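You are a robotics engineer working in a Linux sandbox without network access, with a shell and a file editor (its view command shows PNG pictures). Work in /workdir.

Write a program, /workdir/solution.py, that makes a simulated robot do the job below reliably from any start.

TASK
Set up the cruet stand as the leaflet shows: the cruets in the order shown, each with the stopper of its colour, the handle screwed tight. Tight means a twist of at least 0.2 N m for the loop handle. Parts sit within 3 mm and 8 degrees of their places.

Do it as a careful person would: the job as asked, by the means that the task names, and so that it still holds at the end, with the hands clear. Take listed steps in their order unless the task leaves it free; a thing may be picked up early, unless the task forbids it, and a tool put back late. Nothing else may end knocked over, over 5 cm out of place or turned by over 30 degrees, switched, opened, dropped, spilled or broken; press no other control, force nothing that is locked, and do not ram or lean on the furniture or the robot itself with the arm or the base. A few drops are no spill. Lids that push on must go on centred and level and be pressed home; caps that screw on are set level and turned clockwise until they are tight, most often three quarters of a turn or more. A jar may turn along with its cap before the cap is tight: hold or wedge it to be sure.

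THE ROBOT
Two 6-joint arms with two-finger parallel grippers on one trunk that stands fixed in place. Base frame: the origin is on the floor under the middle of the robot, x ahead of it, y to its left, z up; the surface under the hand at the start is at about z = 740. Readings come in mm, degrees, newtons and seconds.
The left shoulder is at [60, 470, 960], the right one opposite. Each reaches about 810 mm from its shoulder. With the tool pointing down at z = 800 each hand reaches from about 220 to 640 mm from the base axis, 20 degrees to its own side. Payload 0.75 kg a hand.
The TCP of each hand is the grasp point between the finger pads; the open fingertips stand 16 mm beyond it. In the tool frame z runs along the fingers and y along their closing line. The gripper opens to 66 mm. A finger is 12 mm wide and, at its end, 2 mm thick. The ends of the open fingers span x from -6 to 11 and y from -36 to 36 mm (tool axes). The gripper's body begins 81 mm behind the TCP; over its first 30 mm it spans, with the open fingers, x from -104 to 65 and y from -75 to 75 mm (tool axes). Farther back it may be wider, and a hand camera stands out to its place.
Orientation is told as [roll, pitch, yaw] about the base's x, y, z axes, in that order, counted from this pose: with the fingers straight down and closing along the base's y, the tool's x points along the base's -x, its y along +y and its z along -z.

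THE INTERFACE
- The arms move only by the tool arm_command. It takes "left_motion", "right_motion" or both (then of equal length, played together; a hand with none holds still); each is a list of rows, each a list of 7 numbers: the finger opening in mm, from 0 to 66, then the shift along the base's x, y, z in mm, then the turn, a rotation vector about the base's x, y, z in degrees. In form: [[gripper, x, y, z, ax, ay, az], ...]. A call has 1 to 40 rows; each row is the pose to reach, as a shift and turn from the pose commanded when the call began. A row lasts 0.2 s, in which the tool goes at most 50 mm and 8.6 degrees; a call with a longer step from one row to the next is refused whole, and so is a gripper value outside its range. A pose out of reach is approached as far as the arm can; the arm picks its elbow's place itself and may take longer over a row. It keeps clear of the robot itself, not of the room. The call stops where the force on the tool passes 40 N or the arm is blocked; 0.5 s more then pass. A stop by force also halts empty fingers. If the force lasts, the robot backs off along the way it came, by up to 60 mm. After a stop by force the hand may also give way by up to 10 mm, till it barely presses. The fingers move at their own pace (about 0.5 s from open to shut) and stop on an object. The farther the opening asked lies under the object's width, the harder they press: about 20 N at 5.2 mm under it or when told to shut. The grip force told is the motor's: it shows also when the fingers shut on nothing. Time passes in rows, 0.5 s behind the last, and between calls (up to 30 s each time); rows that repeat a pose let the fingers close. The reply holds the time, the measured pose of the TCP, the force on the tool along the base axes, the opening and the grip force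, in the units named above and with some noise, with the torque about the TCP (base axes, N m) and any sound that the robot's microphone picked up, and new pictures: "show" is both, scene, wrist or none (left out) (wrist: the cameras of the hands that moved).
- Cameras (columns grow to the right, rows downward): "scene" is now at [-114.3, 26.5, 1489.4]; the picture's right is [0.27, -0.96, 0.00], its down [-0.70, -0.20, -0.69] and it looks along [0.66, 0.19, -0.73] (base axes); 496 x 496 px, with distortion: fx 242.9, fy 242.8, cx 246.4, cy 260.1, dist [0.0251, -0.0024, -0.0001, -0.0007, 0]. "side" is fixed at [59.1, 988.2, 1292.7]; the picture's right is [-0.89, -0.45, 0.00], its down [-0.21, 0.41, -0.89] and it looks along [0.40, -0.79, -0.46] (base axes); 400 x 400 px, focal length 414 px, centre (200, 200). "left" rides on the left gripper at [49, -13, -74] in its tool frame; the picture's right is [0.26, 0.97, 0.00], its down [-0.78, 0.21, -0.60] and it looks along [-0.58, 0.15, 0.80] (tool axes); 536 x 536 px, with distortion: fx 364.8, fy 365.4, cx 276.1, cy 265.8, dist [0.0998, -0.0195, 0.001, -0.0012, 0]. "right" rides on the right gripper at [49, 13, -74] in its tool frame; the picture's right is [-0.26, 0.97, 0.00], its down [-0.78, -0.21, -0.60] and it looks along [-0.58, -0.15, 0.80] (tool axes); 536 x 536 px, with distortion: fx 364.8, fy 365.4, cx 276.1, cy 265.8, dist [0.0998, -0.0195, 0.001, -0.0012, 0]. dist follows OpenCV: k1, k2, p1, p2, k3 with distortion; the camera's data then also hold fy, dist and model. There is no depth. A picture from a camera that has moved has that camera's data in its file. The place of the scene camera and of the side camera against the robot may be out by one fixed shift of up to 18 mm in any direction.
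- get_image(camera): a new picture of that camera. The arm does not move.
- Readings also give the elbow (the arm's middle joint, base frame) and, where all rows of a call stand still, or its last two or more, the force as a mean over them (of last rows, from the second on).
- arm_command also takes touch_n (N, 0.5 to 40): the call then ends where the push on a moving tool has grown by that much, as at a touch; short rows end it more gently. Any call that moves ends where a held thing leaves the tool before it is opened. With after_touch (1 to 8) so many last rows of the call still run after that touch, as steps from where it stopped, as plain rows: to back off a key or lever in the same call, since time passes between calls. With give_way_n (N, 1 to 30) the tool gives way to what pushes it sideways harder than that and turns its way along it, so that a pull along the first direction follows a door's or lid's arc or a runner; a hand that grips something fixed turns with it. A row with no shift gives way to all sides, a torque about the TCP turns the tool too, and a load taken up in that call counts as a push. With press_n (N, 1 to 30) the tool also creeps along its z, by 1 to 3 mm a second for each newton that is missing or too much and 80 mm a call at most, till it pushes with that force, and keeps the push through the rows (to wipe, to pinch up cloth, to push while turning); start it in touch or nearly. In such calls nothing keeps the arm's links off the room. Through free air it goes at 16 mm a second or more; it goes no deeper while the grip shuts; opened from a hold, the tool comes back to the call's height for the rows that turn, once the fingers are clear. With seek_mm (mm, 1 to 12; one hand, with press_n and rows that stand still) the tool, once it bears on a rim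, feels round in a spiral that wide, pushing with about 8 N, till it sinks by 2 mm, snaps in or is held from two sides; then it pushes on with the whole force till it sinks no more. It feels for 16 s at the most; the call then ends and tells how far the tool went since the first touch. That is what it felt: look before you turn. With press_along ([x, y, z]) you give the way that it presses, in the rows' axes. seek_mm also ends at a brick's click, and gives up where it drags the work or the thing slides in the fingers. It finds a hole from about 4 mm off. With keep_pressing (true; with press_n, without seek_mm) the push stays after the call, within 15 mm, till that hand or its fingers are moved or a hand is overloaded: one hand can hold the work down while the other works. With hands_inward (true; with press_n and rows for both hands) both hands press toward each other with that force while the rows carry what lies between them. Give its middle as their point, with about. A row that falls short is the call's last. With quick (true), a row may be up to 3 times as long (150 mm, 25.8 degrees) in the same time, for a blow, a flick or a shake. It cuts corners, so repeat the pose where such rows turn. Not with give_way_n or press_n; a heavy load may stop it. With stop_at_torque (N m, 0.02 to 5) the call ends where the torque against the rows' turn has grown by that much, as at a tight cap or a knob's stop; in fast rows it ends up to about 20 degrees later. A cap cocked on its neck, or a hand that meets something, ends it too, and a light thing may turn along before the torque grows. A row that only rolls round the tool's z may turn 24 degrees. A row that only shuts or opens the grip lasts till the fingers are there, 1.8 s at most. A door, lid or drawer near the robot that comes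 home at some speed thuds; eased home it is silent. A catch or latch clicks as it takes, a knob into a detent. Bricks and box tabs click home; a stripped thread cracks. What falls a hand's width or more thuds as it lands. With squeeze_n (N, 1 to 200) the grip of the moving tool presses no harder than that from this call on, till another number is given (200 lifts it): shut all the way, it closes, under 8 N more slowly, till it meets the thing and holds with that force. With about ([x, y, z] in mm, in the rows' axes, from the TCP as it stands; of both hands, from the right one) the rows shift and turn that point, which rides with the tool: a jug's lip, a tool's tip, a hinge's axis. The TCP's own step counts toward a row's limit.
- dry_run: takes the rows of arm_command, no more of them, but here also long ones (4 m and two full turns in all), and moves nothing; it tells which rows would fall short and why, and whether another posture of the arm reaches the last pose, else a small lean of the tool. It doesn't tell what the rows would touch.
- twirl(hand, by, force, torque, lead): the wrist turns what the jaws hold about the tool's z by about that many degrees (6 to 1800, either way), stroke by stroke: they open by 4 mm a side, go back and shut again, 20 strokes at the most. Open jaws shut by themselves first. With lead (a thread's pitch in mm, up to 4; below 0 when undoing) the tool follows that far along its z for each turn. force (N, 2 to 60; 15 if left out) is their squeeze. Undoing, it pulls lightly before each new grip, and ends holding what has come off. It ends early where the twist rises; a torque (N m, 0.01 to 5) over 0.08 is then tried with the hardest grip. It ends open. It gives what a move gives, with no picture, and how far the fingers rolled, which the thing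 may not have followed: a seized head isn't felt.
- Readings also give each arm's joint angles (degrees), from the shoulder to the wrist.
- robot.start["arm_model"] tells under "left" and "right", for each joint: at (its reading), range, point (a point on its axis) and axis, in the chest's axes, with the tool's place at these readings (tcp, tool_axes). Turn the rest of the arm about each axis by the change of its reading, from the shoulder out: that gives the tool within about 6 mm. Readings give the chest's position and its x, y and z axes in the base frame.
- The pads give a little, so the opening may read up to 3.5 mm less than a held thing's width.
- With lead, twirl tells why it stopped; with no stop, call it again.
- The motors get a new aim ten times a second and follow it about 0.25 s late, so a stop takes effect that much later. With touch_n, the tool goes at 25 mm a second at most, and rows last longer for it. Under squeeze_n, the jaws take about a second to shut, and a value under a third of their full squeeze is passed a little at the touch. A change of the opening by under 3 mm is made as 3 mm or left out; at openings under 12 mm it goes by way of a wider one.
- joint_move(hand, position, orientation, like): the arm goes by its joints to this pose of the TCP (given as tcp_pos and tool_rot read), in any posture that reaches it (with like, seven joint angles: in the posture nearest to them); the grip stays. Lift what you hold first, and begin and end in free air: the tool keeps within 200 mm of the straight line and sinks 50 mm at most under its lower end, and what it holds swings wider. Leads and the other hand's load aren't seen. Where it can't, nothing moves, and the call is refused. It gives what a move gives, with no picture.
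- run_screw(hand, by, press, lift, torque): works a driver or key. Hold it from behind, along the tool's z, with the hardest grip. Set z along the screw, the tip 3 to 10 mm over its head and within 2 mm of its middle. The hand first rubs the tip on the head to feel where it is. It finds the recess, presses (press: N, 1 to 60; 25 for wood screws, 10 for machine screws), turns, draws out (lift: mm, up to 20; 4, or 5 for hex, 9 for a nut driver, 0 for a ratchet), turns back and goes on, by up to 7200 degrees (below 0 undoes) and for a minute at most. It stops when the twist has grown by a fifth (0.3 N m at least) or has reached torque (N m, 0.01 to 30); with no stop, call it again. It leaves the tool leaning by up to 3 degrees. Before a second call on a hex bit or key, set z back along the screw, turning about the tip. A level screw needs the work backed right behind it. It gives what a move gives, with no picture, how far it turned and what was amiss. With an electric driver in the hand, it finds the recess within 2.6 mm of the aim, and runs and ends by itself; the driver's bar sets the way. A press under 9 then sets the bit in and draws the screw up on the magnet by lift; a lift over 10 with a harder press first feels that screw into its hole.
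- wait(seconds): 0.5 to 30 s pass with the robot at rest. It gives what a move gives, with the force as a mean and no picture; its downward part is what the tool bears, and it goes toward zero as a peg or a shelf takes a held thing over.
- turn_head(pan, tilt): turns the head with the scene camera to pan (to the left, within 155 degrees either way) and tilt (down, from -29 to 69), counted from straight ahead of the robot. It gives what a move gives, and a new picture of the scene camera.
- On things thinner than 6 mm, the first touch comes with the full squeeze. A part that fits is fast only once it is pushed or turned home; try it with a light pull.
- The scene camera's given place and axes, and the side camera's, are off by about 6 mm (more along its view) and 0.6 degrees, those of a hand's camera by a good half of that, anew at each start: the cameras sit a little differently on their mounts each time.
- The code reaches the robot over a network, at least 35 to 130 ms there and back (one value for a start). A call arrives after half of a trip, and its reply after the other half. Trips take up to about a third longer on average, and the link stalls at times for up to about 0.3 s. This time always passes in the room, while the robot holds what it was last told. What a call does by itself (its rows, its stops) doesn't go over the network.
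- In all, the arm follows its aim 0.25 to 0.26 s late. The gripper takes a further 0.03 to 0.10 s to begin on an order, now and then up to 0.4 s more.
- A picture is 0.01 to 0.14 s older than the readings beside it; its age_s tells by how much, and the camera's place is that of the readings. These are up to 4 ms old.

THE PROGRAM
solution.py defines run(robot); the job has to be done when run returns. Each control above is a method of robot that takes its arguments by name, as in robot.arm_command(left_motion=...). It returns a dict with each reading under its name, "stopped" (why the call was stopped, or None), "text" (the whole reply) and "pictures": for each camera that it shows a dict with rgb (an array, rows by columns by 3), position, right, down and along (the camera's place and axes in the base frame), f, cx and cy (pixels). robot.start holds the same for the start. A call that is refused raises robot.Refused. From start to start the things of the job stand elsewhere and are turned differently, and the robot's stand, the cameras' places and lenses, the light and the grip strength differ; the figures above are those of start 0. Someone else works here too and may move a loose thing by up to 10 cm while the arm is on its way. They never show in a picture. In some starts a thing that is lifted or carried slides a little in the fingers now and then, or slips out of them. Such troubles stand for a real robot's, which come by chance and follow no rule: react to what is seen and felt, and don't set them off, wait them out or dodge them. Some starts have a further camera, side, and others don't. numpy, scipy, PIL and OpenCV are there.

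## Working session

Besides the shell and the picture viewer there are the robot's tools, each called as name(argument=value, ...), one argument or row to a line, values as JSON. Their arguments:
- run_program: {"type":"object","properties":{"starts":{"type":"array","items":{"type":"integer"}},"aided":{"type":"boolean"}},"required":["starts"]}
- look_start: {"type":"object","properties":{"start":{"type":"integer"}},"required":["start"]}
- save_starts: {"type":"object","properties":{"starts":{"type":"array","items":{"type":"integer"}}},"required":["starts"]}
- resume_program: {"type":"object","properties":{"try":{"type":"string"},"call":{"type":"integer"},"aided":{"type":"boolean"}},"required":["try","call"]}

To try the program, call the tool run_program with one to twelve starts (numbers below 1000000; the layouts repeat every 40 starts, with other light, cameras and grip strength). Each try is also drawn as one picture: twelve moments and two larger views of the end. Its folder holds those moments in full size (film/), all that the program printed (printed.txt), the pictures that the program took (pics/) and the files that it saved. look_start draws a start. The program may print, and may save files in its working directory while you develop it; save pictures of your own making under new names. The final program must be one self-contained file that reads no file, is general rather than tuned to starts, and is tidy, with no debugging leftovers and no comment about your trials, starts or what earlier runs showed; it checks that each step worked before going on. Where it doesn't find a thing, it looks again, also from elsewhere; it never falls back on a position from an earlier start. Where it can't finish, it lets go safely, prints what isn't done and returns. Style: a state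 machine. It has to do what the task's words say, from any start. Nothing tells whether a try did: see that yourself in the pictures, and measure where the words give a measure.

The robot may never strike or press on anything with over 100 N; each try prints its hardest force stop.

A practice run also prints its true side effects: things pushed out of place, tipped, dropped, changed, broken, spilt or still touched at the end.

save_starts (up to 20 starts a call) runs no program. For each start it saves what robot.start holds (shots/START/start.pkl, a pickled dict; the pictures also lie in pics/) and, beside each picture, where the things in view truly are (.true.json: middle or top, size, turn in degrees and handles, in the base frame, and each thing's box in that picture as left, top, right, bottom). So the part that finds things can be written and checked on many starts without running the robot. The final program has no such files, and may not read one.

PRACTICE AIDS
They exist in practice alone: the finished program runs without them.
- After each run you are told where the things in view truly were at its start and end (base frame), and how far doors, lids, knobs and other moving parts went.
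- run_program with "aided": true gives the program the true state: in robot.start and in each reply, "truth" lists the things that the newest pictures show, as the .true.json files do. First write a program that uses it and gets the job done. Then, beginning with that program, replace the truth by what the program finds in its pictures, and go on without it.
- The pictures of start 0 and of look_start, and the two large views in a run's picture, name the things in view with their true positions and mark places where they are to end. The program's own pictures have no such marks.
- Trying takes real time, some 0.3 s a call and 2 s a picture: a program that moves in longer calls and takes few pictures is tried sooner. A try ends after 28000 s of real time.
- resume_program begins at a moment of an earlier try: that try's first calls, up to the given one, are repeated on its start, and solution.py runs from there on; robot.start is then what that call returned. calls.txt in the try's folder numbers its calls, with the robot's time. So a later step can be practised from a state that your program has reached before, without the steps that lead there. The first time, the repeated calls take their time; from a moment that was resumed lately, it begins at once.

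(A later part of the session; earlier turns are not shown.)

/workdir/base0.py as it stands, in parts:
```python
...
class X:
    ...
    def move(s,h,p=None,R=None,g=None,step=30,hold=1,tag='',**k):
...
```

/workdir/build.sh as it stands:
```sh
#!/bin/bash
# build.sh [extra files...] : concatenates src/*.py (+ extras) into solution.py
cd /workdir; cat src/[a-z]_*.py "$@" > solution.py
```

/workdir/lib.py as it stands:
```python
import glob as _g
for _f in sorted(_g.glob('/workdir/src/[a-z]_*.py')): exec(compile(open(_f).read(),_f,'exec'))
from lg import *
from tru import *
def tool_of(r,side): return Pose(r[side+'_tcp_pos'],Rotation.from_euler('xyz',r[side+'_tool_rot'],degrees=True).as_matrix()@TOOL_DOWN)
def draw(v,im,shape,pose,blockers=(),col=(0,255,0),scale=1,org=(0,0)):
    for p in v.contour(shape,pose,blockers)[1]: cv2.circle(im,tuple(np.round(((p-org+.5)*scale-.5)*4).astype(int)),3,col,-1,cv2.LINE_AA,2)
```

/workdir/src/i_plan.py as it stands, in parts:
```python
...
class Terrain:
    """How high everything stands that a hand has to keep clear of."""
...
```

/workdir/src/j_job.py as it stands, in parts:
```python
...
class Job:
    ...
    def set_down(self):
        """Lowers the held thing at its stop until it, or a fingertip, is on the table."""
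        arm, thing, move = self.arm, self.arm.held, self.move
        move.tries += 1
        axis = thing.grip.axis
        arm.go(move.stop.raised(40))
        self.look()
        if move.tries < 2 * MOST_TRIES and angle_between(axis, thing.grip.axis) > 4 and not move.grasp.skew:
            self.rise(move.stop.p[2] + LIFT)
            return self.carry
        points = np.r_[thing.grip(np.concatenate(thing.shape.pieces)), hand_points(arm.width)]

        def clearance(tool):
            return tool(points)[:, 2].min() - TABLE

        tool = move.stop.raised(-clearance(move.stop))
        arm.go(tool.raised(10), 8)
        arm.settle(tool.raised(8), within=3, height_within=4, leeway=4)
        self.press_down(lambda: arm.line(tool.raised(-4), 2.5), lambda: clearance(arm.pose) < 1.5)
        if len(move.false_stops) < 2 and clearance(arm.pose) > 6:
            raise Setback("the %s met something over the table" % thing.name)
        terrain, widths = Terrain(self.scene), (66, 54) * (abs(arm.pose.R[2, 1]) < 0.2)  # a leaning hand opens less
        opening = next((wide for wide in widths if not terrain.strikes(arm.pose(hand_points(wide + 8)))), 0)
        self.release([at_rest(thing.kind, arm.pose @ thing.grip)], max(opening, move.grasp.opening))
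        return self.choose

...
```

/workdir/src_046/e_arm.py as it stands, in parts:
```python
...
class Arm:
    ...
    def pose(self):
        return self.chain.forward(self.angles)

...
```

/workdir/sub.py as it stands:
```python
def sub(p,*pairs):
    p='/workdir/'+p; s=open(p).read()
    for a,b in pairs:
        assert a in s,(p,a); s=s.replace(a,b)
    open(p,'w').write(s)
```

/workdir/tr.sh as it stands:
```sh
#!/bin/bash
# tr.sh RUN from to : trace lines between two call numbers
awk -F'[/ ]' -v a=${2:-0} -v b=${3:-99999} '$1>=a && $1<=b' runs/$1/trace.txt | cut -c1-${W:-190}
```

run_program(
  starts=[850,846,848,851,853,841],
  aided=true,
)

```text
start 850: the program ran to its end; ended at 469 s after 276 calls; force stops 0; side effects: none; picture: runs/049_start850/film.png
truly, at the start (base frame, mm): cruet stand middle [477.0, 71.0, 778.0], turned -3.0 degrees; ring frame middle [403.0, 295.0, 751.0], turned -60.0 degrees; pink cruet middle [321.0, 65.0, 785.0], turned 75.0 degrees; pink stopper middle [478.0, -170.0, 759.0], turned 86.0 degrees; green cruet middle [546.0, 247.0, 785.0], turned 114.0 degrees; green stopper middle [470.0, -40.0, 759.0], turned 141.0 degrees; yellow cruet middle [341.0, -302.0, 785.0], turned -5.0 degrees; yellow stopper middle [430.0, -195.0, 759.0], turned 78.0 degrees; blue cruet middle [535.0, -50.0, 785.0], turned 114.0 degrees; blue stopper middle [554.0, -157.0, 759.0], turned -127.0 degrees; loop handle middle [293.0, 269.0, 749.0], turned -153.0 degrees; drilled stopper block middle [345.0, -125.0, 752.0], turned -90.0 degrees; cruet leaflet middle [712.0, 333.0, 873.0], turned -90.0 degrees; large tree tier middle [450.0, -440.0, 770.0], turned -79.0 degrees; candelabra leaflet middle [726.0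, -99.0, 873.0], turned 90.0 degrees
truly, at the end (base frame, mm): cruet stand middle [427.0, 128.0, 778.0], turned -4.0 degrees; ring frame middle [427.0, 128.0, 793.0], turned -95.0 degrees; pink cruet middle [546.0, 169.0, 759.0], turned 49.0 degrees; pink stopper middle [478.0, -170.0, 759.0], turned 86.0 degrees; green cruet middle [489.0, 205.0, 780.0], turned 141.0 degrees; green stopper middle [470.0, -40.0, 759.0], turned 141.0 degrees; yellow cruet middle [341.0, -302.0, 785.0], turned -5.0 degrees; yellow stopper middle [430.0, -195.0, 759.0], turned 78.0 degrees; blue cruet middle [430.0, -105.0, 759.0], turned 91.0 degrees; blue stopper middle [554.0, -157.0, 759.0], turned -127.0 degrees; loop handle middle [293.0, 269.0, 749.0], turned -153.0 degrees; large tree tier middle [450.0, -440.0, 770.0], turned -79.0 degrees; medium tree tier middle [360.0, -600.0, 769.0], turned -79.0 degrees; pointed tree top middle [510.0, -600.0, 771.0], turned -79.0 degrees; cruet leaflet middle [712.0, 333.0, 873.0], turned -90.0 degrees; drilled stopper block middle [345.0, -125.0, 752.0], turned -90.0 degrees
CRASH                                           ~~~~~~~~~^~~~~~~~~~~~~~~~~~~~~~~~~~~~~~~
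TypeError: can't multiply sequence by non-int of type 'numpy.bool'

CRASH                                           ~~~~~~~~~^~~~~~~~~~~~~~~~~~~~~~~~~~~~~~~
TypeError: can't multiply sequence by non-int of type 'numpy.bool'

CRASH                                           ~~~~~~~~~^~~~~~~~~~~~~~~~~~~~~~~~~~~~~~~
TypeError: can't multiply sequence by non-int of type 'numpy.bool'

CRASH                                           ~~~~~~~~~^~~~~~~~~~~~~~~~~~~~~~~~~~~~~~~
TypeError: can't multiply sequence by non-int of type 'numpy.bool'

CRASH                                           ~~~~~~~~~^~~~~~~~~~~~~~~~~~~~~~~~~~~~~~~
TypeError: can't multiply sequence by non-int of type 'numpy.bool'

Not done: the blue cruet is not in its place; the yellow cruet is not in its place; the green cruet is not in its place; the pink cruet is not in its place; the blue stopper is not in its place; the yellow stopper is not in its place; the green stopper is not in its place; the pink stopper is not in its place; the handle is not in its place; the handle is not tight
calls 276 pics 85 clock 469 real 327 moves 10 surveys 4

start 846: the program ran to its end; ended at 354 s after 199 calls; force stops 0; side effects: none; picture: runs/049_start846/film.png
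truly, at the start (base frame, mm): cruet stand middle [416.0, 114.0, 778.0], turned -92.0 degrees; ring frame middle [408.0, 378.0, 751.0], turned -78.0 degrees; pink cruet middle [546.0, -180.0, 785.0], turned 58.0 degrees; pink stopper middle [266.0, -42.0, 759.0], turned 104.0 degrees; green cruet middle [550.0, 140.0, 785.0], turned -32.0 degrees; green stopper middle [487.0, -291.0, 759.0], turned 64.0 degrees; yellow cruet middle [294.0, -159.0, 785.0], turned 70.0 degrees; yellow stopper middle [300.0, 16.0, 759.0], turned -79.0 degrees; blue cruet middle [300.0, 118.0, 785.0], turned -78.0 degrees; blue stopper middle [349.0, -25.0, 750.0], turned 2.0 degrees; loop handle middle [535.0, -28.0, 749.0], turned -118.0 degrees; drilled stopper block middle [364.0, -152.0, 752.0], turned -88.0 degrees; cruet leaflet middle [719.0, 335.0, 873.0], turned -90.0 degrees; large tree tier middle [450.0, -440.0, 770.0], turned -79.0 degrees
truly, at the end (base frame, mm): cruet stand middle [416.0, 176.0, 778.0], turned -89.0 degrees; ring frame middle [416.0, 176.0, 793.0], turned -180.0 degrees; pink cruet middle [546.0, -180.0, 785.0], turned 58.0 degrees; pink stopper middle [266.0, -42.0, 759.0], turned 104.0 degrees; green cruet middle [550.0, 140.0, 785.0], turned -32.0 degrees; green stopper middle [487.0, -291.0, 759.0], turned 64.0 degrees; yellow cruet middle [294.0, -159.0, 785.0], turned 70.0 degrees; yellow stopper middle [300.0, 16.0, 759.0], turned -79.0 degrees; blue cruet middle [507.0, 359.0, 759.0], turned -29.0 degrees; blue stopper middle [349.0, -25.0, 750.0], turned 2.0 degrees; loop handle middle [535.0, -28.0, 749.0], turned -118.0 degrees; large tree tier middle [450.0, -440.0, 770.0], turned -79.0 degrees; medium tree tier middle [360.0, -600.0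, 769.0], turned -79.0 degrees; pointed tree top middle [510.0, -600.0, 771.0], turned -79.0 degrees; drilled stopper block middle [364.0, -152.0, 752.0], turned -88.0 degrees; tree leaflet middle [723.0, -531.0, 873.0], turned -90.0 degrees
CRASH                                           ~~~~~~~~~^~~~~~~~~~~~~~~~~~~~~~~~~~~~~~~
TypeError: can't multiply sequence by non-int of type 'numpy.bool'

CRASH                                           ~~~~~~~~~^~~~~~~~~~~~~~~~~~~~~~~~~~~~~~~
TypeError: can't multiply sequence by non-int of type 'numpy.bool'

CRASH                                           ~~~~~~~~~^~~~~~~~~~~~~~~~~~~~~~~~~~~~~~~
TypeError: can't multiply sequence by non-int of type 'numpy.bool'

CRASH                                           ~~~~~~~~~^~~~~~~~~~~~~~~~~~~~~~~~~~~~~~~
TypeError: can't multiply sequence by non-int of type 'numpy.bool'

CRASH                                           ~~~~~~~~~^~~~~~~~~~~~~~~~~~~~~~~~~~~~~~~
TypeError: can't multiply sequence by non-int of type 'numpy.bool'

Not done: the blue cruet is not in its place; the yellow cruet is not in its place; the green cruet is not in its place; the pink cruet is not in its place; the blue stopper is not in its place; the yellow stopper is not in its place; the green stopper is not in its place; the pink stopper is not in its place; the handle is not in its place; the handle is not tight
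calls 199 pics 58 clock 354 real 251 moves 7 surveys 2

start 848: the program ran to its end; ended at 315 s after 181 calls; force stops 0; side effects: none; picture: runs/049_start848/film.png
truly, at the start (base frame, mm): cruet stand middle [491.0, 215.0, 778.0], turned 167.0 degrees; ring frame middle [458.0, 402.0, 751.0], turned 145.0 degrees; pink cruet middle [544.0, 56.0, 785.0], turned 164.0 degrees; pink stopper middle [487.0, -19.0, 759.0], turned -121.0 degrees; green cruet middle [434.0, 61.0, 785.0], turned -52.0 degrees; green stopper middle [511.0, -73.0, 759.0], turned 126.0 degrees; yellow cruet middle [286.0, 32.0, 785.0], turned 91.0 degrees; yellow stopper middle [353.0, 85.0, 759.0], turned 112.0 degrees; blue cruet middle [438.0, -124.0, 785.0], turned 65.0 degrees; blue stopper middle [456.0, -188.0, 759.0], turned 41.0 degrees; loop handle middle [328.0, 242.0, 749.0], turned 66.0 degrees; drilled stopper block middle [345.0, -75.0, 752.0], turned -90.0 degrees; candelabra leaflet middle [726.0, -49.0, 873.0], turned 90.0 degrees; large tree tier middle [450.0, -390.0, 770.0], turned -79.0 degrees
truly, at the end (base frame, mm): cruet stand middle [473.0, 213.0, 778.0], turned 170.0 degrees; ring frame middle [473.0, 213.0, 793.0], turned 79.0 degrees; pink cruet middle [544.0, 56.0, 785.0], turned 164.0 degrees; pink stopper middle [487.0, -19.0, 759.0], turned -121.0 degrees; green cruet middle [434.0, 61.0, 785.0], turned -52.0 degrees; green stopper middle [511.0, -73.0, 759.0], turned 126.0 degrees; yellow cruet middle [286.0, 32.0, 785.0], turned 91.0 degrees; yellow stopper middle [353.0, 85.0, 759.0], turned 112.0 degrees; blue cruet middle [438.0, -124.0, 785.0], turned 65.0 degrees; blue stopper middle [456.0, -188.0, 759.0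], turned 41.0 degrees; loop handle middle [542.0, 414.0, 749.0], turned 50.0 degrees; large tree tier middle [450.0, -390.0, 770.0], turned -79.0 degrees; medium tree tier middle [360.0, -550.0, 769.0], turned -79.0 degrees; pointed tree top middle [510.0, -550.0, 771.0], turned -79.0 degrees; tree leaflet middle [724.0, -481.0, 873.0], turned -90.0 degrees; cruet leaflet middle [724.0, 379.0, 873.0], turned -90.0 degrees
CRASH                                           ~~~~~~~~~^~~~~~~~~~~~~~~~~~~~~~~~~~~~~~~
TypeError: can't multiply sequence by non-int of type 'numpy.bool'

CRASH                                           ~~~~~~~~~^~~~~~~~~~~~~~~~~~~~~~~~~~~~~~~
TypeError: can't multiply sequence by non-int of type 'numpy.bool'

CRASH                                           ~~~~~~~~~^~~~~~~~~~~~~~~~~~~~~~~~~~~~~~~
TypeError: can't multiply sequence by non-int of type 'numpy.bool'

CRASH                                           ~~~~~~~~~^~~~~~~~~~~~~~~~~~~~~~~~~~~~~~~
TypeError: can't multiply sequence by non-int of type 'numpy.bool'

CRASH                                           ~~~~~~~~~^~~~~~~~~~~~~~~~~~~~~~~~~~~~~~~
TypeError: can't multiply sequence by non-int of type 'numpy.bool'

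Not done: the blue cruet is not in its place; the yellow cruet is not in its place; the green cruet is not in its place; the pink cruet is not in its place; the blue stopper is not in its place; the yellow stopper is not in its place; the green stopper is not in its place; the pink stopper is not in its place; the handle is not in its place; the handle is not tight
calls 181 pics 43 clock 315 real 232 moves 5 surveys 1

start 851: the program ran to its end; ended at 661 s after 407 calls; force stops 0; side effects: none; picture: runs/049_start851/film.png
truly, at the start (base frame, mm): cruet stand middle [370.0, 137.0, 778.0], turned -90.0 degrees; ring frame middle [470.0, 363.0, 751.0], turned -3.0 degrees; pink cruet middle [573.0, 4.0, 785.0], turned -68.0 degrees; pink stopper middle [476.0, 48.0, 759.0], turned 11.0 degrees; green cruet middle [535.0, -116.0, 785.0], turned 66.0 degrees; green stopper middle [430.0, -260.0, 759.0], turned -115.0 degrees; yellow cruet middle [458.0, -182.0, 785.0], turned -38.0 degrees; yellow stopper middle [356.0, -237.0, 759.0], turned -22.0 degrees; blue cruet middle [449.0, -116.0, 785.0], turned 103.0 degrees; blue stopper middle [289.0, -52.0, 759.0], turned 110.0 degrees; loop handle middle [523.0, 159.0, 749.0], turned 174.0 degrees; drilled stopper block middle [345.0, -75.0, 752.0], turned -90.0 degrees; large tree tier middle [450.0, -390.0, 770.0], turned -79.0 degrees
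truly, at the end (base frame, mm): cruet stand middle [370.0, 137.0, 778.0], turned -90.0 degrees; ring frame middle [370.0, 137.0, 793.0], turned -92.0 degrees; pink cruet middle [338.0, 172.0, 801.0], turned 37.0 degrees; pink stopper middle [476.0, 48.0, 759.0], turned 11.0 degrees; green cruet middle [336.0, 106.0, 801.0], turned -9.0 degrees; green stopper middle [430.0, -260.0, 759.0], turned -115.0 degrees; yellow cruet middle [401.0, 102.0, 801.0], turned 80.0 degrees; yellow stopper middle [356.0, -237.0, 759.0], turned -22.0 degrees; blue cruet middle [573.0, 201.0, 759.0], turned -160.0 degrees; blue stopper middle [289.0, -52.0, 759.0], turned 110.0 degrees; loop handle middle [521.0, 160.0, 749.0], turned 173.0 degrees; large tree tier middle [450.0, -390.0, 770.0], turned -79.0 degrees; medium tree tier middle [360.0, -550.0, 769.0], turned -79.0 degrees; pointed tree top middle [510.0, -550.0, 771.0], turned -79.0 degrees; cruet leaflet middle [724.0, 379.0, 873.0], turned -90.0 degrees; tree leaflet middle [724.0, -481.0, 873.0], turned -90.0 degrees
CRASH                                           ~~~~~~~~~^~~~~~~~~~~~~~~~~~~~~~~~~~~~~~~
TypeError: can't multiply sequence by non-int of type 'numpy.bool'

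CRASH                                           ~~~~~~~~~^~~~~~~~~~~~~~~~~~~~~~~~~~~~~~~
TypeError: can't multiply sequence by non-int of type 'numpy.bool'

CRASH                                           ~~~~~~~~~^~~~~~~~~~~~~~~~~~~~~~~~~~~~~~~
TypeError: can't multiply sequence by non-int of type 'numpy.bool'

CRASH                                           ~~~~~~~~~^~~~~~~~~~~~~~~~~~~~~~~~~~~~~~~
TypeError: can't multiply sequence by non-int of type 'numpy.bool'

CRASH                                           ~~~~~~~~~^~~~~~~~~~~~~~~~~~~~~~~~~~~~~~~
TypeError: can't multiply sequence by non-int of type 'numpy.bool'

Not done: the blue cruet is not in its place; the blue stopper is not in its place; the yellow stopper is not in its place; the green stopper is not in its place; the pink stopper is not in its place; the handle is not in its place; the handle is not tight
calls 407 pics 105 clock 661 real 440 moves 12 surveys 4

start 853: the program ran to its end; ended at 587 s after 352 calls; force stops 0; side effects: none; picture: runs/049_start853/film.png
truly, at the start (base frame, mm): cruet stand middle [483.0, -3.0, 778.0], turned -38.0 degrees; ring frame middle [505.0, 228.0, 751.0], turned -123.0 degrees; pink cruet middle [482.0, -199.0, 785.0], turned 133.0 degrees; pink stopper middle [308.0, 39.0, 759.0], turned 70.0 degrees; green cruet middle [411.0, -182.0, 785.0], turned -165.0 degrees; green stopper middle [351.0, 15.0, 759.0], turned -94.0 degrees; yellow cruet middle [431.0, -289.0, 785.0], turned -118.0 degrees; yellow stopper middle [436.0, -383.0, 759.0], turned -128.0 degrees; blue cruet middle [554.0, -234.0, 785.0], turned -48.0 degrees; blue stopper middle [289.0, -37.0, 759.0], turned -52.0 degrees; loop handle middle [305.0, 174.0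, 749.0], turned -90.0 degrees; drilled stopper block middle [345.0, -225.0, 752.0], turned -90.0 degrees; cruet leaflet middle [724.0, 229.0, 873.0], turned -90.0 degrees
truly, at the end (base frame, mm): cruet stand middle [428.0, 87.0, 778.0], turned -34.0 degrees; ring frame middle [428.0, 87.0, 793.0], turned 147.0 degrees; pink cruet middle [484.0, -77.0, 759.0], turned -160.0 degrees; pink stopper middle [308.0, 39.0, 759.0], turned 70.0 degrees; green cruet middle [383.0, 77.0, 801.0], turned -96.0 degrees; green stopper middle [351.0, 15.0, 759.0], turned -94.0 degrees; yellow cruet middle [431.0, -289.0, 785.0], turned -118.0 degrees; yellow stopper middle [436.0, -383.0, 759.0], turned -128.0 degrees; blue cruet middle [554.0, -234.0, 785.0], turned -48.0 degrees; blue stopper middle [289.0, -37.0, 759.0], turned -52.0 degrees; loop handle middle [305.0, 174.0, 749.0], turned -90.0 degrees; large tree tier middle [450.0, -540.0, 770.0], turned -79.0 degrees; drilled stopper block middle [345.0, -225.0, 752.0], turned -90.0 degrees; medium tree tier middle [360.0, -700.0, 769.0], turned -79.0 degrees; pointed tree top middle [510.0, -700.0, 771.0], turned -79.0 degrees; tree leaflet middle [723.0, -631.0, 873.0], turned -90.0 degrees
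CRASH                                           ~~~~~~~~~^~~~~~~~~~~~~~~~~~~~~~~~~~~~~~~
TypeError: can't multiply sequence by non-int of type 'numpy.bool'

CRASH                                           ~~~~~~~~~^~~~~~~~~~~~~~~~~~~~~~~~~~~~~~~
TypeError: can't multiply sequence by non-int of type 'numpy.bool'

CRASH                                           ~~~~~~~~~^~~~~~~~~~~~~~~~~~~~~~~~~~~~~~~
TypeError: can't multiply sequence by non-int of type 'numpy.bool'

CRASH                                           ~~~~~~~~~^~~~~~~~~~~~~~~~~~~~~~~~~~~~~~~
TypeError: can't multiply sequence by non-int of type 'numpy.bool'

CRASH                                           ~~~~~~~~~^~~~~~~~~~~~~~~~~~~~~~~~~~~~~~~
TypeError: can't multiply sequence by non-int of type 'numpy.bool'

Not done: the blue cruet is not in its place; the yellow cruet is not in its place; the pink cruet is not in its place; the blue stopper is not in its place; the yellow stopper is not in its place; the green stopper is not in its place; the pink stopper is not in its place; the handle is not in its place; the handle is not tight
calls 352 pics 107 clock 587 real 384 moves 13 surveys 5

start 841: the program ran to its end; ended at 610 s after 349 calls; force stops 0; side effects: none; picture: runs/049_start841/film.png
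truly, at the start (base frame, mm): cruet stand middle [568.0, 199.0, 778.0], turned 105.0 degrees; ring frame middle [553.0, 413.0, 751.0], turned -153.0 degrees; pink cruet middle [415.0, -117.0, 785.0], turned -141.0 degrees; pink stopper middle [429.0, 179.0, 759.0], turned 169.0 degrees; green cruet middle [658.0, -130.0, 785.0], turned 109.0 degrees; green stopper middle [405.0, 92.0, 759.0], turned -111.0 degrees; yellow cruet middle [398.0, -206.0, 785.0], turned 20.0 degrees; yellow stopper middle [608.0, -201.0, 759.0], turned -135.0 degrees; blue cruet middle [571.0, 53.0, 785.0], turned 170.0 degrees; blue stopper middle [554.0, -150.0, 750.0], turned -91.0 degrees; loop handle middle [386.0, 323.0, 749.0], turned 15.0 degrees; drilled stopper block middle [502.0, -73.0, 752.0], turned -89.0 degrees; large tree tier middle [550.0, -390.0, 770.0], turned -79.0 degrees; cruet leaflet middle [824.0, 379.0, 873.0], turned -90.0 degrees
truly, at the end (base frame, mm): cruet stand middle [535.0, 223.0, 778.0], turned 104.0 degrees; ring frame middle [535.0, 223.0, 793.0], turned -164.0 degrees; pink cruet middle [494.0, 246.0, 801.0], turned -111.0 degrees; pink stopper middle [429.0, 179.0, 759.0], turned 169.0 degrees; green cruet middle [695.0, -110.0, 759.0], turned 88.0 degrees; green stopper middle [405.0, 92.0, 759.0], turned -111.0 degrees; yellow cruet middle [397.0, -207.0, 785.0], turned 24.0 degrees; yellow stopper middle [608.0, -201.0, 759.0], turned -135.0 degrees; blue cruet middle [557.0, 265.0, 801.0], turned -113.0 degrees; blue stopper middle [554.0, -150.0, 750.0], turned -91.0 degrees; loop handle middle [386.0, 323.0, 749.0], turned 15.0 degrees; medium tree tier middle [460.0, -550.0, 769.0], turned -79.0 degrees; large tree tier middle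 [550.0, -390.0, 770.0], turned -79.0 degrees; pointed tree top middle [610.0, -550.0, 771.0], turned -79.0 degrees
CRASH                                           ~~~~~~~~~^~~~~~~~~~~~~~~~~~~~~~~~~~~~~~~
TypeError: can't multiply sequence by non-int of type 'numpy.bool'

CRASH                                           ~~~~~~~~~^~~~~~~~~~~~~~~~~~~~~~~~~~~~~~~
TypeError: can't multiply sequence by non-int of type 'numpy.bool'

CRASH                                           ~~~~~~~~~^~~~~~~~~~~~~~~~~~~~~~~~~~~~~~~
TypeError: can't multiply sequence by non-int of type 'numpy.bool'

CRASH                                           ~~~~~~~~~^~~~~~~~~~~~~~~~~~~~~~~~~~~~~~~
TypeError: can't multiply sequence by non-int of type 'numpy.bool'

CRASH                                           ~~~~~~~~~^~~~~~~~~~~~~~~~~~~~~~~~~~~~~~~
TypeError: can't multiply sequence by non-int of type 'numpy.bool'

Not done: the yellow cruet is not in its place; the green cruet is not in its place; the blue stopper is not in its place; the yellow stopper is not in its place; the green stopper is not in its place; the pink stopper is not in its place; the handle is not in its place; the handle is not tight
calls 349 pics 101 clock 610 real 400 moves 12 surveys 4
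```

```bash
cd /workdir; python3 - <<'E'
from sub import sub
sub('src/j_job.py',('''        terrain, widths = Terrain(self.scene), (66, 54) * (abs(arm.pose.R[2, 1]) < 0.2)  # a leaning hand opens less
''','''        terrain, widths = Terrain(self.scene), () if move.grasp.roll else (66, 54)  # a low finger would meet the table
'''))
E
for d in runs/049_*; do echo "## $d"; grep -E "MOVE.*lying|SETBACK|withdraw|lost|sought|stance|-- survey|find .*cruet" $d/trace.txt | awk -F/ '$1>60' | cut -c1-170 | head -16; done
```

```text
## runs/049_start841
99/31 !! SETBACK dropped on purpose at [627. 303. 740.]
104/32 -- survey 
124/42    find blue cruet ([631.1 303.3 740. ] False)
183/54 !! SETBACK dropped on purpose at [646. 349. 740.]
188/55 -- survey 
209/65    find pink cruet ([647.3 349.1 740. ] False)
265/77 !! SETBACK dropped on purpose at [638. -93. 740.]
270/78 -- survey 
291/88    find green cruet ([653.7 -98.5 758.9] True)
## runs/049_start846
109/34 !! SETBACK dropped on purpose at [502. 299. 740.]
114/35 -- survey 
134/45    find blue cruet ([511.3 289.2 757.7] True)
134/45 == MOVE blue cruet left 15 -115 roll -35  180 cost 17.66 from [516.2 239.5 756.9] lying to [491.3 306.8 758.6] True T[518, 248] y14 t90 z733
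141/48    stance blue cruet 87.49 [505.4 286.6 757.4]
## runs/049_start848
111/30 == MOVE handle left 42 96 roll 0  0 cost 15.40 from [334.5 235.5 747.8] lying to [491.4 311.  753.8] True T[328, 242] y66 t96 z730
## runs/049_start850
106/31 !! SETBACK dropped on purpose at [512. 210. 740.]
111/32 -- survey 
131/42    find pink cruet ([518.6 199.5 759.9] True)
146/46 !! SETBACK dropped on purpose at [525. 254. 740.]
151/47 -- survey 
172/57    find green cruet ([505.9 241.2 761.5] True)
188/61 !! SETBACK dropped on purpose at [520. -73. 740.]
193/62 -- survey 
213/72    find blue cruet ([521.  -84.3 759.8] True)
213/72 == MOVE blue cruet right 15 115 roll 35  0 cost 20.93 from [ 530.3 -133.4  759.2] lying to [299.3 114.8 758.6] True T[526, -127] y10 t90 z735
## runs/049_start851
84/27 !! SETBACK dropped on purpose at [556.  90. 740.]
89/28 -- survey 
109/38    find pink cruet ([555.6  90.2 740. ] False)
180/50 !! SETBACK dropped on purpose at [545. 256. 740.]
185/51 -- survey 
206/61    find blue cruet ([551.2 244.2 759.6] True)
226/65 !! SETBACK dropped on purpose at [ 493. -135.  740.]
231/66 -- survey 
252/76    find green cruet ([ 491.5 -134.4  740. ] False)
339/92 == MOVE handle left 42 -96 roll 0  180 cost 14.69 from [515.2 160.9 750.2] lying to [471.4 279.  753.8] True T[523, 159] y174 t96 z730
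## runs/049_start853
105/31 !! SETBACK dropped on purpose at [570. -45. 740.]
110/32 -- survey 
131/42    find green cruet ([574.8 -41.5 740. ] False)
175/53 !! SETBACK the right arm was stopped: stopped in row 4 (right hand): the held thi
180/54 -- survey 
202/64    find pink cruet ([ 476.8 -208.   740. ] False)
216/68 !! SETBACK dropped on purpose at [ 504. -127.  740.]
221/69 -- survey 
242/79    find pink cruet ([ 502.9 -115.9  759.2] True)
242/79 == MOVE pink cruet right 40 90 roll -35  0 cost 21.44 from [497.  -66.2 759. ] lying to [ 495.  -133.1  758.6] True T[496, -66] y-173 t90 z733
255/83 !! SETBACK the right arm was stopped: stopped in row 6 (right hand): the held thi
260/84 -- survey 
281/94    find pink cruet ([ 498.3 -127.1  759.6] True)
281/94 == MOVE pink cruet right 40 -90 roll 0  180 cost 13.30 from [481.3 -80.1 758.8] lying to [ 511.  -117.1  758.6] True T[482, -80] y-159 t90 z733
```

```bash
cd /workdir; ./tr.sh 049_start850 213 280 | grep -v '^ \|^Trace\|^Type\|^$' | head -24; ./build.sh dev_drop.py dev.py
```

```text
213/72    find blue cruet ([521.  -84.3 759.8] True)
213/72 == MOVE blue cruet right 15 115 roll 35  0 cost 20.93 from [ 530.3 -133.4  759.2] lying to [299.3 114.8 758.6] True T[526, -127] y10 t90 z735
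221/75 -- grip T[526, -127] y10 t90 z735
221/75    grip blue cruet [-0.3  0.2  1. ]
225/76 -- carry T[526, -129] y7 t91 z835
226/76 -- set_down T[304, 161] y170 t90 z832
232/77 !! CRASH
232/77    after T[303, 163] y170 t90 z732 None False stand T[427, 128] y-4 t0 z740 ([433.1 128.2 740.1] 84.47)
232/77 -- recover T[303, 163] y170 t90 z732
236/78 -- carry T[303, 162] y170 t91 z881
237/78 -- set_down T[312, 42] y130 t90 z834
242/79 !! CRASH
242/79    after T[310, 38] y130 t90 z732 None False stand T[427, 128] y-4 t0 z740 ([433.8 127.8 740.1] 85.12)
242/79 -- recover T[310, 38] y130 t90 z732
246/80 -- carry T[308, 37] y129 t91 z883
247/80 -- set_down T[517, 17] y130 t91 z830
252/81 !! CRASH
252/81    after T[517, 16] y130 t90 z732 None False stand T[427, 128] y-4 t0 z740 ([433.8 127.9 740.1] 85.13)
252/81 -- recover T[517, 16] y130 t90 z732
256/82 -- carry T[517, 13] y129 t91 z882
257/82 -- set_down T[546, -67] y170 t90 z831
262/83 !! CRASH
262/83    after T[544, -68] y170 t90 z732 None False stand T[427, 128] y-4 t0 z740 ([433.8 127.9 740.1] 85.16)
262/83 -- recover T[544, -68] y170 t90 z732
```

run_program(
  starts=[890,886,888,891,893,881],
  aided=true,
)

```text
start 890: the program ran to its end; ended at 893 s after 504 calls; force stops 0; side effects: none; picture: runs/050_start890/film.png
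truly, at the start (base frame, mm): cruet stand middle [477.0, 71.0, 778.0], turned -3.0 degrees; ring frame middle [403.0, 296.0, 751.0], turned -60.0 degrees; pink cruet middle [321.0, 65.0, 785.0], turned 75.0 degrees; pink stopper middle [478.0, -170.0, 759.0], turned 86.0 degrees; green cruet middle [546.0, 247.0, 785.0], turned 114.0 degrees; green stopper middle [470.0, -40.0, 759.0], turned 141.0 degrees; yellow cruet middle [341.0, -302.0, 785.0], turned -5.0 degrees; yellow stopper middle [430.0, -195.0, 759.0], turned 78.0 degrees; blue cruet middle [535.0, -50.0, 785.0], turned 114.0 degrees; blue stopper middle [554.0, -157.0, 759.0], turned -127.0 degrees; loop handle middle [293.0, 269.0, 749.0], turned -153.0 degrees; drilled stopper block middle [345.0, -125.0, 752.0], turned -90.0 degrees; candelabra leaflet middle [726.0, -99.0, 873.0], turned 90.0 degrees
truly, at the end (base frame, mm): cruet stand middle [437.0, 116.0, 778.0], turned -3.0 degrees; ring frame middle [437.0, 116.0, 793.0], turned -93.0 degrees; pink cruet middle [598.0, 46.0, 759.0], turned -156.0 degrees; pink stopper middle [478.0, -170.0, 759.0], turned 86.0 degrees; green cruet middle [626.0, 96.0, 762.0], turned 62.0 degrees; green stopper middle [454.0, -48.0, 751.0], turned 110.0 degrees; yellow cruet middle [468.0, 81.0, 801.0], turned 110.0 degrees; yellow stopper middle [430.0, -195.0, 759.0], turned 78.0 degrees; blue cruet middle [472.0, 148.0, 801.0], turned 20.0 degrees; blue stopper middle [554.0, -157.0, 759.0], turned -127.0 degrees; loop handle middle [293.0, 269.0, 749.0], turned -153.0 degrees; large tree tier middle [450.0, -440.0, 770.0], turned -79.0 degrees; medium tree tier middle [360.0, -600.0, 769.0], turned -79.0 degrees; pointed tree top middle [510.0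, -600.0, 771.0], turned -79.0 degrees; cruet leaflet middle [713.0, 333.0, 873.0], turned -90.0 degrees; tree leaflet middle [724.0, -531.0, 873.0], turned -90.0 degrees
No way to go on was found; looking again.
No way to go on was found; looking again.
No way to go on was found; looking again.
No way to go on was found; looking again.
No way to go on was found; looking again.
No way to go on was found; looking again.
No way to go on was found; looking again.
No way to go on was found; looking again.
No way to go on was found; looking again.
Not done: the green cruet is not in its place; the pink cruet is not in its place; the blue stopper is not in its place; the yellow stopper is not in its place; the green stopper is not in its place; the pink stopper is not in its place; the handle is not in its place; the handle is not tight
calls 504 pics 180 clock 893 real 588 moves 22 surveys 12

start 886: the program ran to its end; ended at 1585 s after 956 calls; force stops 0; side effects: none; picture: runs/050_start886/film.png
truly, at the start (base frame, mm): cruet stand middle [416.0, 114.0, 778.0], turned -92.0 degrees; ring frame middle [408.0, 378.0, 751.0], turned -78.0 degrees; pink cruet middle [546.0, -180.0, 785.0], turned 58.0 degrees; pink stopper middle [266.0, -41.0, 759.0], turned 104.0 degrees; green cruet middle [550.0, 141.0, 785.0], turned -32.0 degrees; green stopper middle [487.0, -290.0, 759.0], turned 64.0 degrees; yellow cruet middle [294.0, -159.0, 785.0], turned 70.0 degrees; yellow stopper middle [300.0, 17.0, 759.0], turned -79.0 degrees; blue cruet middle [300.0, 119.0, 785.0], turned -78.0 degrees; blue stopper middle [349.0, -25.0, 750.0], turned 2.0 degrees; loop handle middle [535.0, -28.0, 749.0], turned -118.0 degrees; drilled stopper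 block middle [365.0, -152.0, 752.0], turned -88.0 degrees; cruet leaflet middle [719.0, 335.0, 873.0], turned -90.0 degrees; large tree tier middle [450.0, -440.0, 770.0], turned -79.0 degrees
truly, at the end (base frame, mm): cruet stand middle [447.0, 177.0, 778.0], turned -91.0 degrees; ring frame middle [447.0, 177.0, 793.0], turned -178.0 degrees; pink cruet middle [413.0, 209.0, 801.0], turned 175.0 degrees; pink stopper middle [413.0, 209.0, 851.0], turned 134.0 degrees; green cruet middle [415.0, 143.0, 801.0], turned -51.0 degrees; green stopper middle [415.0, 144.0, 851.0], turned -147.0 degrees; yellow cruet middle [480.0, 145.0, 801.0], turned -99.0 degrees; yellow stopper middle [480.0, 146.0, 851.0], turned -3.0 degrees; blue cruet middle [479.0, 211.0, 801.0], turned 18.0 degrees; blue stopper middle [479.0, 212.0, 851.0], turned 90.0 degrees; loop handle middle [447.0, 177.0, 855.0], turned -170.0 degrees; large tree tier middle [450.0, -440.0, 770.0], turned -79.0 degrees; medium tree tier middle [360.0, -600.0, 769.0], turned -79.0 degrees; pointed tree top middle [510.0, -600.0, 771.0], turned -79.0 degrees; drilled stopper block middle [365.0, -152.0, 752.0], turned -88.0 degrees; tree leaflet middle [724.0, -531.0, 873.0], turned -90.0 degrees
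The handle took a twist of 0.47 N m.
The cruet stand is set up.
calls 956 pics 217 clock 1585 real 1045 moves 32 surveys 5

start 888: the program ran to its end; ended at 1243 s after 721 calls; force stops 0; side effects: none; picture: runs/050_start888/film.png
truly, at the start (base frame, mm): cruet stand middle [491.0, 215.0, 778.0], turned 167.0 degrees; ring frame middle [458.0, 402.0, 751.0], turned 145.0 degrees; pink cruet middle [544.0, 56.0, 785.0], turned 164.0 degrees; pink stopper middle [487.0, -19.0, 759.0], turned -121.0 degrees; green cruet middle [434.0, 62.0, 785.0], turned -52.0 degrees; green stopper middle [511.0, -73.0, 759.0], turned 126.0 degrees; yellow cruet middle [286.0, 32.0, 785.0], turned 91.0 degrees; yellow stopper middle [353.0, 85.0, 759.0], turned 112.0 degrees; blue cruet middle [438.0, -124.0, 785.0], turned 66.0 degrees; blue stopper middle [456.0, -188.0, 759.0], turned 42.0 degrees; loop handle middle [328.0, 242.0, 749.0], turned 66.0 degrees; drilled stopper block middle [345.0, -75.0, 752.0], turned -90.0 degrees; large tree tier middle [450.0, -390.0, 770.0], turned -79.0 degrees; cruet leaflet middle [724.0, 379.0, 873.0], turned -90.0 degrees; candelabra leaflet middle [726.0, -49.0, 873.0], turned 90.0 degrees
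truly, at the end (base frame, mm): cruet stand middle [490.0, 216.0, 778.0], turned 167.0 degrees; ring frame middle [490.0, 216.0, 793.0], turned -15.0 degrees; pink cruet middle [467.0, 257.0, 801.0], turned 85.0 degrees; pink stopper middle [467.0, 256.0, 851.0], turned -165.0 degrees; green cruet middle [451.0, 192.0, 801.0], turned 95.0 degrees; green stopper middle [450.0, 192.0, 851.0], turned -159.0 degrees; yellow cruet middle [514.0, 175.0, 801.0], turned 69.0 degrees; yellow stopper middle [514.0, 175.0, 851.0], turned -172.0 degrees; blue cruet middle [531.0, 240.0, 801.0], turned 36.0 degrees; blue stopper middle [531.0, 240.0, 851.0], turned 133.0 degrees; loop handle middle [490.0, 216.0, 855.0], turned -180.0 degrees; large tree tier middle [450.0, -390.0, 770.0], turned -79.0 degrees; medium tree tier middle [360.0, -550.0, 769.0], turned -79.0 degrees; pointed tree top middle [510.0, -550.0, 771.0], turned -79.0 degrees; tree leaflet middle [724.0, -481.0, 873.0], turned -90.0 degrees; cruet leaflet middle [725.0, 379.0, 873.0], turned -90.0 degrees
The handle took a twist of 0.42 N m.
The cruet stand is set up.
calls 721 pics 176 clock 1243 real 868 moves 23 surveys 4

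start 891: the program ran to its end; ended at 1403 s after 770 calls; force stops 0; side effects: none; picture: runs/050_start891/film.png
truly, at the start (base frame, mm): cruet stand middle [370.0, 137.0, 778.0], turned -90.0 degrees; ring frame middle [470.0, 363.0, 751.0], turned -3.0 degrees; pink cruet middle [573.0, 4.0, 785.0], turned -68.0 degrees; pink stopper middle [476.0, 48.0, 759.0], turned 11.0 degrees; green cruet middle [535.0, -116.0, 785.0], turned 66.0 degrees; green stopper middle [430.0, -260.0, 759.0], turned -115.0 degrees; yellow cruet middle [458.0, -182.0, 785.0], turned -38.0 degrees; yellow stopper middle [356.0, -237.0, 759.0], turned -22.0 degrees; blue cruet middle [449.0, -116.0, 785.0], turned 103.0 degrees; blue stopper middle [289.0, -52.0, 759.0], turned 110.0 degrees; loop handle middle [523.0, 159.0, 749.0], turned 174.0 degrees; drilled stopper block middle [345.0, -75.0, 752.0], turned -90.0 degrees; large tree tier middle [450.0, -390.0, 770.0], turned -79.0 degrees; cruet leaflet middle [724.0, 379.0, 873.0], turned -90.0 degrees
truly, at the end (base frame, mm): cruet stand middle [370.0, 137.0, 778.0], turned -91.0 degrees; ring frame middle [370.0, 137.0, 793.0], turned -92.0 degrees; pink cruet middle [338.0, 171.0, 801.0], turned -44.0 degrees; pink stopper middle [338.0, 171.0, 851.0], turned 41.0 degrees; green cruet middle [337.0, 105.0, 801.0], turned -61.0 degrees; green stopper middle [337.0, 105.0, 851.0], turned -10.0 degrees; yellow cruet middle [402.0, 104.0, 801.0], turned 81.0 degrees; yellow stopper middle [402.0, 104.0, 851.0], turned 117.0 degrees; blue cruet middle [404.0, 169.0, 801.0], turned 63.0 degrees; blue stopper middle [404.0, 169.0, 851.0], turned 36.0 degrees; loop handle middle [370.0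, 137.0, 855.0], turned -177.0 degrees; large tree tier middle [450.0, -390.0, 770.0], turned -79.0 degrees; medium tree tier middle [360.0, -550.0, 769.0], turned -79.0 degrees; pointed tree top middle [510.0, -550.0, 771.0], turned -79.0 degrees; cruet leaflet middle [724.0, 379.0, 873.0], turned -90.0 degrees; tree leaflet middle [724.0, -481.0, 873.0], turned -90.0 degrees
The handle took a twist of 0.41 N m.
The cruet stand is set up.
calls 770 pics 198 clock 1403 real 967 moves 26 surveys 5

start 893: the program ran to its end; ended at 1423 s after 847 calls; force stops 0; side effects: none; picture: runs/050_start893/film.png
truly, at the start (base frame, mm): cruet stand middle [483.0, -3.0, 778.0], turned -38.0 degrees; ring frame middle [505.0, 228.0, 751.0], turned -123.0 degrees; pink cruet middle [482.0, -199.0, 785.0], turned 133.0 degrees; pink stopper middle [308.0, 39.0, 759.0], turned 70.0 degrees; green cruet middle [411.0, -182.0, 785.0], turned -165.0 degrees; green stopper middle [351.0, 15.0, 759.0], turned -94.0 degrees; yellow cruet middle [431.0, -289.0, 785.0], turned -118.0 degrees; yellow stopper middle [436.0, -383.0, 759.0], turned -128.0 degrees; blue cruet middle [554.0, -234.0, 785.0], turned -48.0 degrees; blue stopper middle [289.0, -37.0, 759.0], turned -52.0 degrees; loop handle middle [305.0, 174.0, 749.0], turned -90.0 degrees; drilled stopper block middle [345.0, -225.0, 752.0], turned -90.0 degrees; large tree tier middle [450.0, -540.0, 770.0], turned -79.0 degrees; candelabra leaflet middle [726.0, -199.0, 873.0], turned 90.0 degrees; cruet leaflet middle [724.0, 229.0, 873.0], turned -90.0 degrees
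truly, at the end (base frame, mm): cruet stand middle [427.0, 85.0, 778.0], turned -35.0 degrees; ring frame middle [427.0, 85.0, 793.0], turned 147.0 degrees; pink cruet middle [417.0, 130.0, 801.0], turned 164.0 degrees; pink stopper middle [417.0, 130.0, 851.0], turned 29.0 degrees; green cruet middle [382.0, 75.0, 801.0], turned -76.0 degrees; green stopper middle [382.0, 76.0, 851.0], turned -95.0 degrees; yellow cruet middle [437.0, 39.0, 801.0], turned -128.0 degrees; yellow stopper middle [436.0, 39.0, 851.0], turned 9.0 degrees; blue cruet middle [473.0, 95.0, 801.0], turned 45.0 degrees; blue stopper middle [472.0, 95.0, 851.0], turned -59.0 degrees; loop handle middle [427.0, 85.0, 855.0], turned 74.0 degrees; large tree tier middle [450.0, -540.0, 770.0], turned -79.0 degrees; drilled stopper block middle [345.0, -225.0, 752.0], turned -90.0 degrees; medium tree tier middle [360.0, -700.0, 769.0], turned -79.0 degrees; pointed tree top middle [510.0, -700.0, 771.0], turned -79.0 degrees; tree leaflet middle [723.0, -631.0, 873.0], turned -90.0 degrees
The handle took a twist of 0.41 N m.
The cruet stand is set up.
calls 847 pics 209 clock 1423 real 915 moves 29 surveys 6

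start 881: the program ran to its end; ended at 1450 s after 814 calls; force stops 0; side effects: none; picture: runs/050_start881/film.png
truly, at the start (base frame, mm): cruet stand middle [568.0, 199.0, 778.0], turned 105.0 degrees; ring frame middle [553.0, 413.0, 751.0], turned -153.0 degrees; pink cruet middle [415.0, -117.0, 785.0], turned -141.0 degrees; pink stopper middle [429.0, 179.0, 759.0], turned 169.0 degrees; green cruet middle [658.0, -130.0, 785.0], turned 110.0 degrees; green stopper middle [405.0, 93.0, 759.0], turned -111.0 degrees; yellow cruet middle [398.0, -206.0, 785.0], turned 20.0 degrees; yellow stopper middle [608.0, -201.0, 759.0], turned -135.0 degrees; blue cruet middle [571.0, 53.0, 785.0], turned 170.0 degrees; blue stopper middle [554.0, -150.0, 750.0], turned -91.0 degrees; loop handle middle [385.0, 323.0, 749.0], turned 15.0 degrees; drilled stopper block middle [502.0, -73.0, 752.0], turned -89.0 degrees
truly, at the end (base frame, mm): cruet stand middle [535.0, 223.0, 778.0], turned 104.0 degrees; ring frame middle [535.0, 223.0, 793.0], turned -166.0 degrees; pink cruet middle [494.0, 247.0, 801.0], turned -97.0 degrees; pink stopper middle [495.0, 247.0, 851.0], turned 92.0 degrees; green cruet middle [511.0, 183.0, 801.0], turned -120.0 degrees; green stopper middle [511.0, 182.0, 851.0], turned -156.0 degrees; yellow cruet middle [575.0, 199.0, 801.0], turned -163.0 degrees; yellow stopper middle [575.0, 200.0, 851.0], turned -105.0 degrees; blue cruet middle [559.0, 263.0, 801.0], turned 178.0 degrees; blue stopper middle [559.0, 263.0, 851.0], turned 179.0 degrees; loop handle middle [535.0, 223.0, 855.0], turned -159.0 degrees; medium tree tier middle [460.0, -550.0, 769.0], turned -79.0 degrees; large tree tier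 middle [550.0, -390.0, 770.0], turned -79.0 degrees; pointed tree top middle [610.0, -550.0, 771.0], turned -79.0 degrees
The handle took a twist of 0.45 N m.
The cruet stand is set up.
calls 814 pics 196 clock 1450 real 971 moves 25 surveys 4
```

```bash
cd /workdir; for d in runs/050_*; do echo "## $d"; grep -E "MOVE.*roll -?[123]|MOVE.*resort|SETBACK|withdraw|lost|sought" $d/trace.txt | sed 's/ lying to.*True//; s/ cost / c/; s/ MOVE//; s/!! SETBACK/!!/' | cut -c1-125 | head -17; done; python3 vw.py 050_start890 325 345 460 | tail -1
```

```text
## runs/050_start881
101/31 !! dropped on purpose at [645. 300. 740.]
183/54 !! dropped on purpose at [634. 150. 740.]
277/77 !! dropped on purpose at [ 664. -123.  740.]
428/116 == blue stopper right 26 90 roll 15  0 c20.36 from [ 557.5 -142.4  750.1] T[554, -150] y-91 t90 z737
569/145 !! the blue stopper did not go home
647/163 !! the yellow stopper did not go home
670/168 == handle left 42 70 roll 15  0 c20.91 from [378.1 327.2 746.5] T[385, 323] y15 t96 z730
## runs/050_start886
25/11    sought stand
82/27 !! dropped on purpose at [499. 309. 740.]
107/38 == green cruet left 15 70 roll -35  0 c15.30 from [552.3 343.4 758.2] T[548, 346] y-57 t90 z733
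154/48 !! dropped on purpose at [552. 231. 740.]
180/59 == blue cruet left 15 115 roll -35  0 c16.75 from [561.7 145.6 758.8] T[562, 154] y40 t90 z738
291/85 !! dropped on purpose at [572. 172. 740.]
316/96 == yellow cruet left 15 115 roll 35  0 c17.53 from [494.6  16.1 759. ] T[495, 24] y56 t90 z732
400/113 -- withdraw T[545, -180] y57 t0 z740
437/116 -- withdraw T[545, -180] y57 t0 z740
475/119 -- withdraw T[545, -180] y56 t0 z740
526/132 -- withdraw T[545, -180] y56 t0 z740
549/135 -- withdraw T[545, -180] y56 t0 z740
647/149 == blue stopper left 26 -70 roll 15  180 c17.08 from [343.4 -26.5 750.2] T[349, -25] y2 t90 z737
816/187 == handle right 42 -70 roll -15  180 c22.51 from [530.  -32.6 748.2] T[535, -28] y-118 t96 z729
## runs/050_start888
39/17    sought frame
39/17    sought frame
39/17 -- withdraw T[528, 413] y144 t0 z740
119/35 !! dropped on purpose at [595. 316. 740.]
158/50 !! dropped on purpose at [533.  45. 740.]
238/73 !! dropped on purpose at [537. 345. 740.]
263/84 == yellow cruet left 15 90 roll -35  0 c15.69 from [591.7 389.1 758.6] T[576, 396] y111 t90 z739
371/106 == green cruet left 15 -90 roll 0 resort 180 c17.18 from [598.7 252.  759.6] T[590, 266] y4 t90 z734
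## runs/050_start890
103/31 !! dropped on purpose at [586. 106. 740.]
142/46 !! dropped on purpose at [585. 131. 740.]
192/61 !! dropped on purpose at [523.  40. 740.]
197/62    sought green stopper
217/72 == blue cruet right 40 -115 roll 35  180 c25.19 from [ 490.7 -118.   759.2] T[483, -113] y56 t90 z736
## runs/050_start891
98/27 !! dropped on purpose at [534.  74. 740.]
123/38 == pink cruet left 78.50 70 roll 35  0 c16.84 from [495.   21.1 759.1] T[504, 24] y-35 t90 z739
193/56 !! dropped on purpose at [542. 337. 740.]
219/67 == blue cruet left 15 70 roll 35  0 c15.22 from [445.6 506.1 758.8] T[448, 501] y136 t90 z740
306/85 !! dropped on purpose at [ 539. -181.  740.]
332/96 == green cruet right 78.50 70 roll -35  0 c19.41 from [ 528.5 -117.3  759.1] T[534, -123] y7 t90 z732
361/104    lost green cruet
361/104 -- withdraw T[543, -108] y81 t90 z739
637/168 == handle left 25 -50 roll 15  180 c23.85 from [517.1 160.3 748.9] T[523, 159] y174 t96 z730
## runs/050_start893
62/22 !! the left arm was stopped: stopped in row 4 (left hand): the held thing
148/45 !! dropped on purpose at [502. -57. 740.]
194/59 -- withdraw T[503, -49] y-90 t0 z740
252/71 !! dropped on purpose at [526. -95. 740.]
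278/82 == pink cruet left 78.50 -70 roll -35  180 c19.37 from [480.  -41.5 759. ] T[482, -40] y-142 t90 z735
290/85    lost pink cruet
290/85 -- withdraw T[517, -15] y-144 t90 z732
414/119 !! dropped on purpose at [ 586. -100.  740.]
534/149 -- withdraw T[351, 15] y-94 t0 z740
688/181 == handle left 42 90 roll -15  0 c21.30 from [309.3 169.8 748.4] T[305, 174] y-90 t96 z730
```

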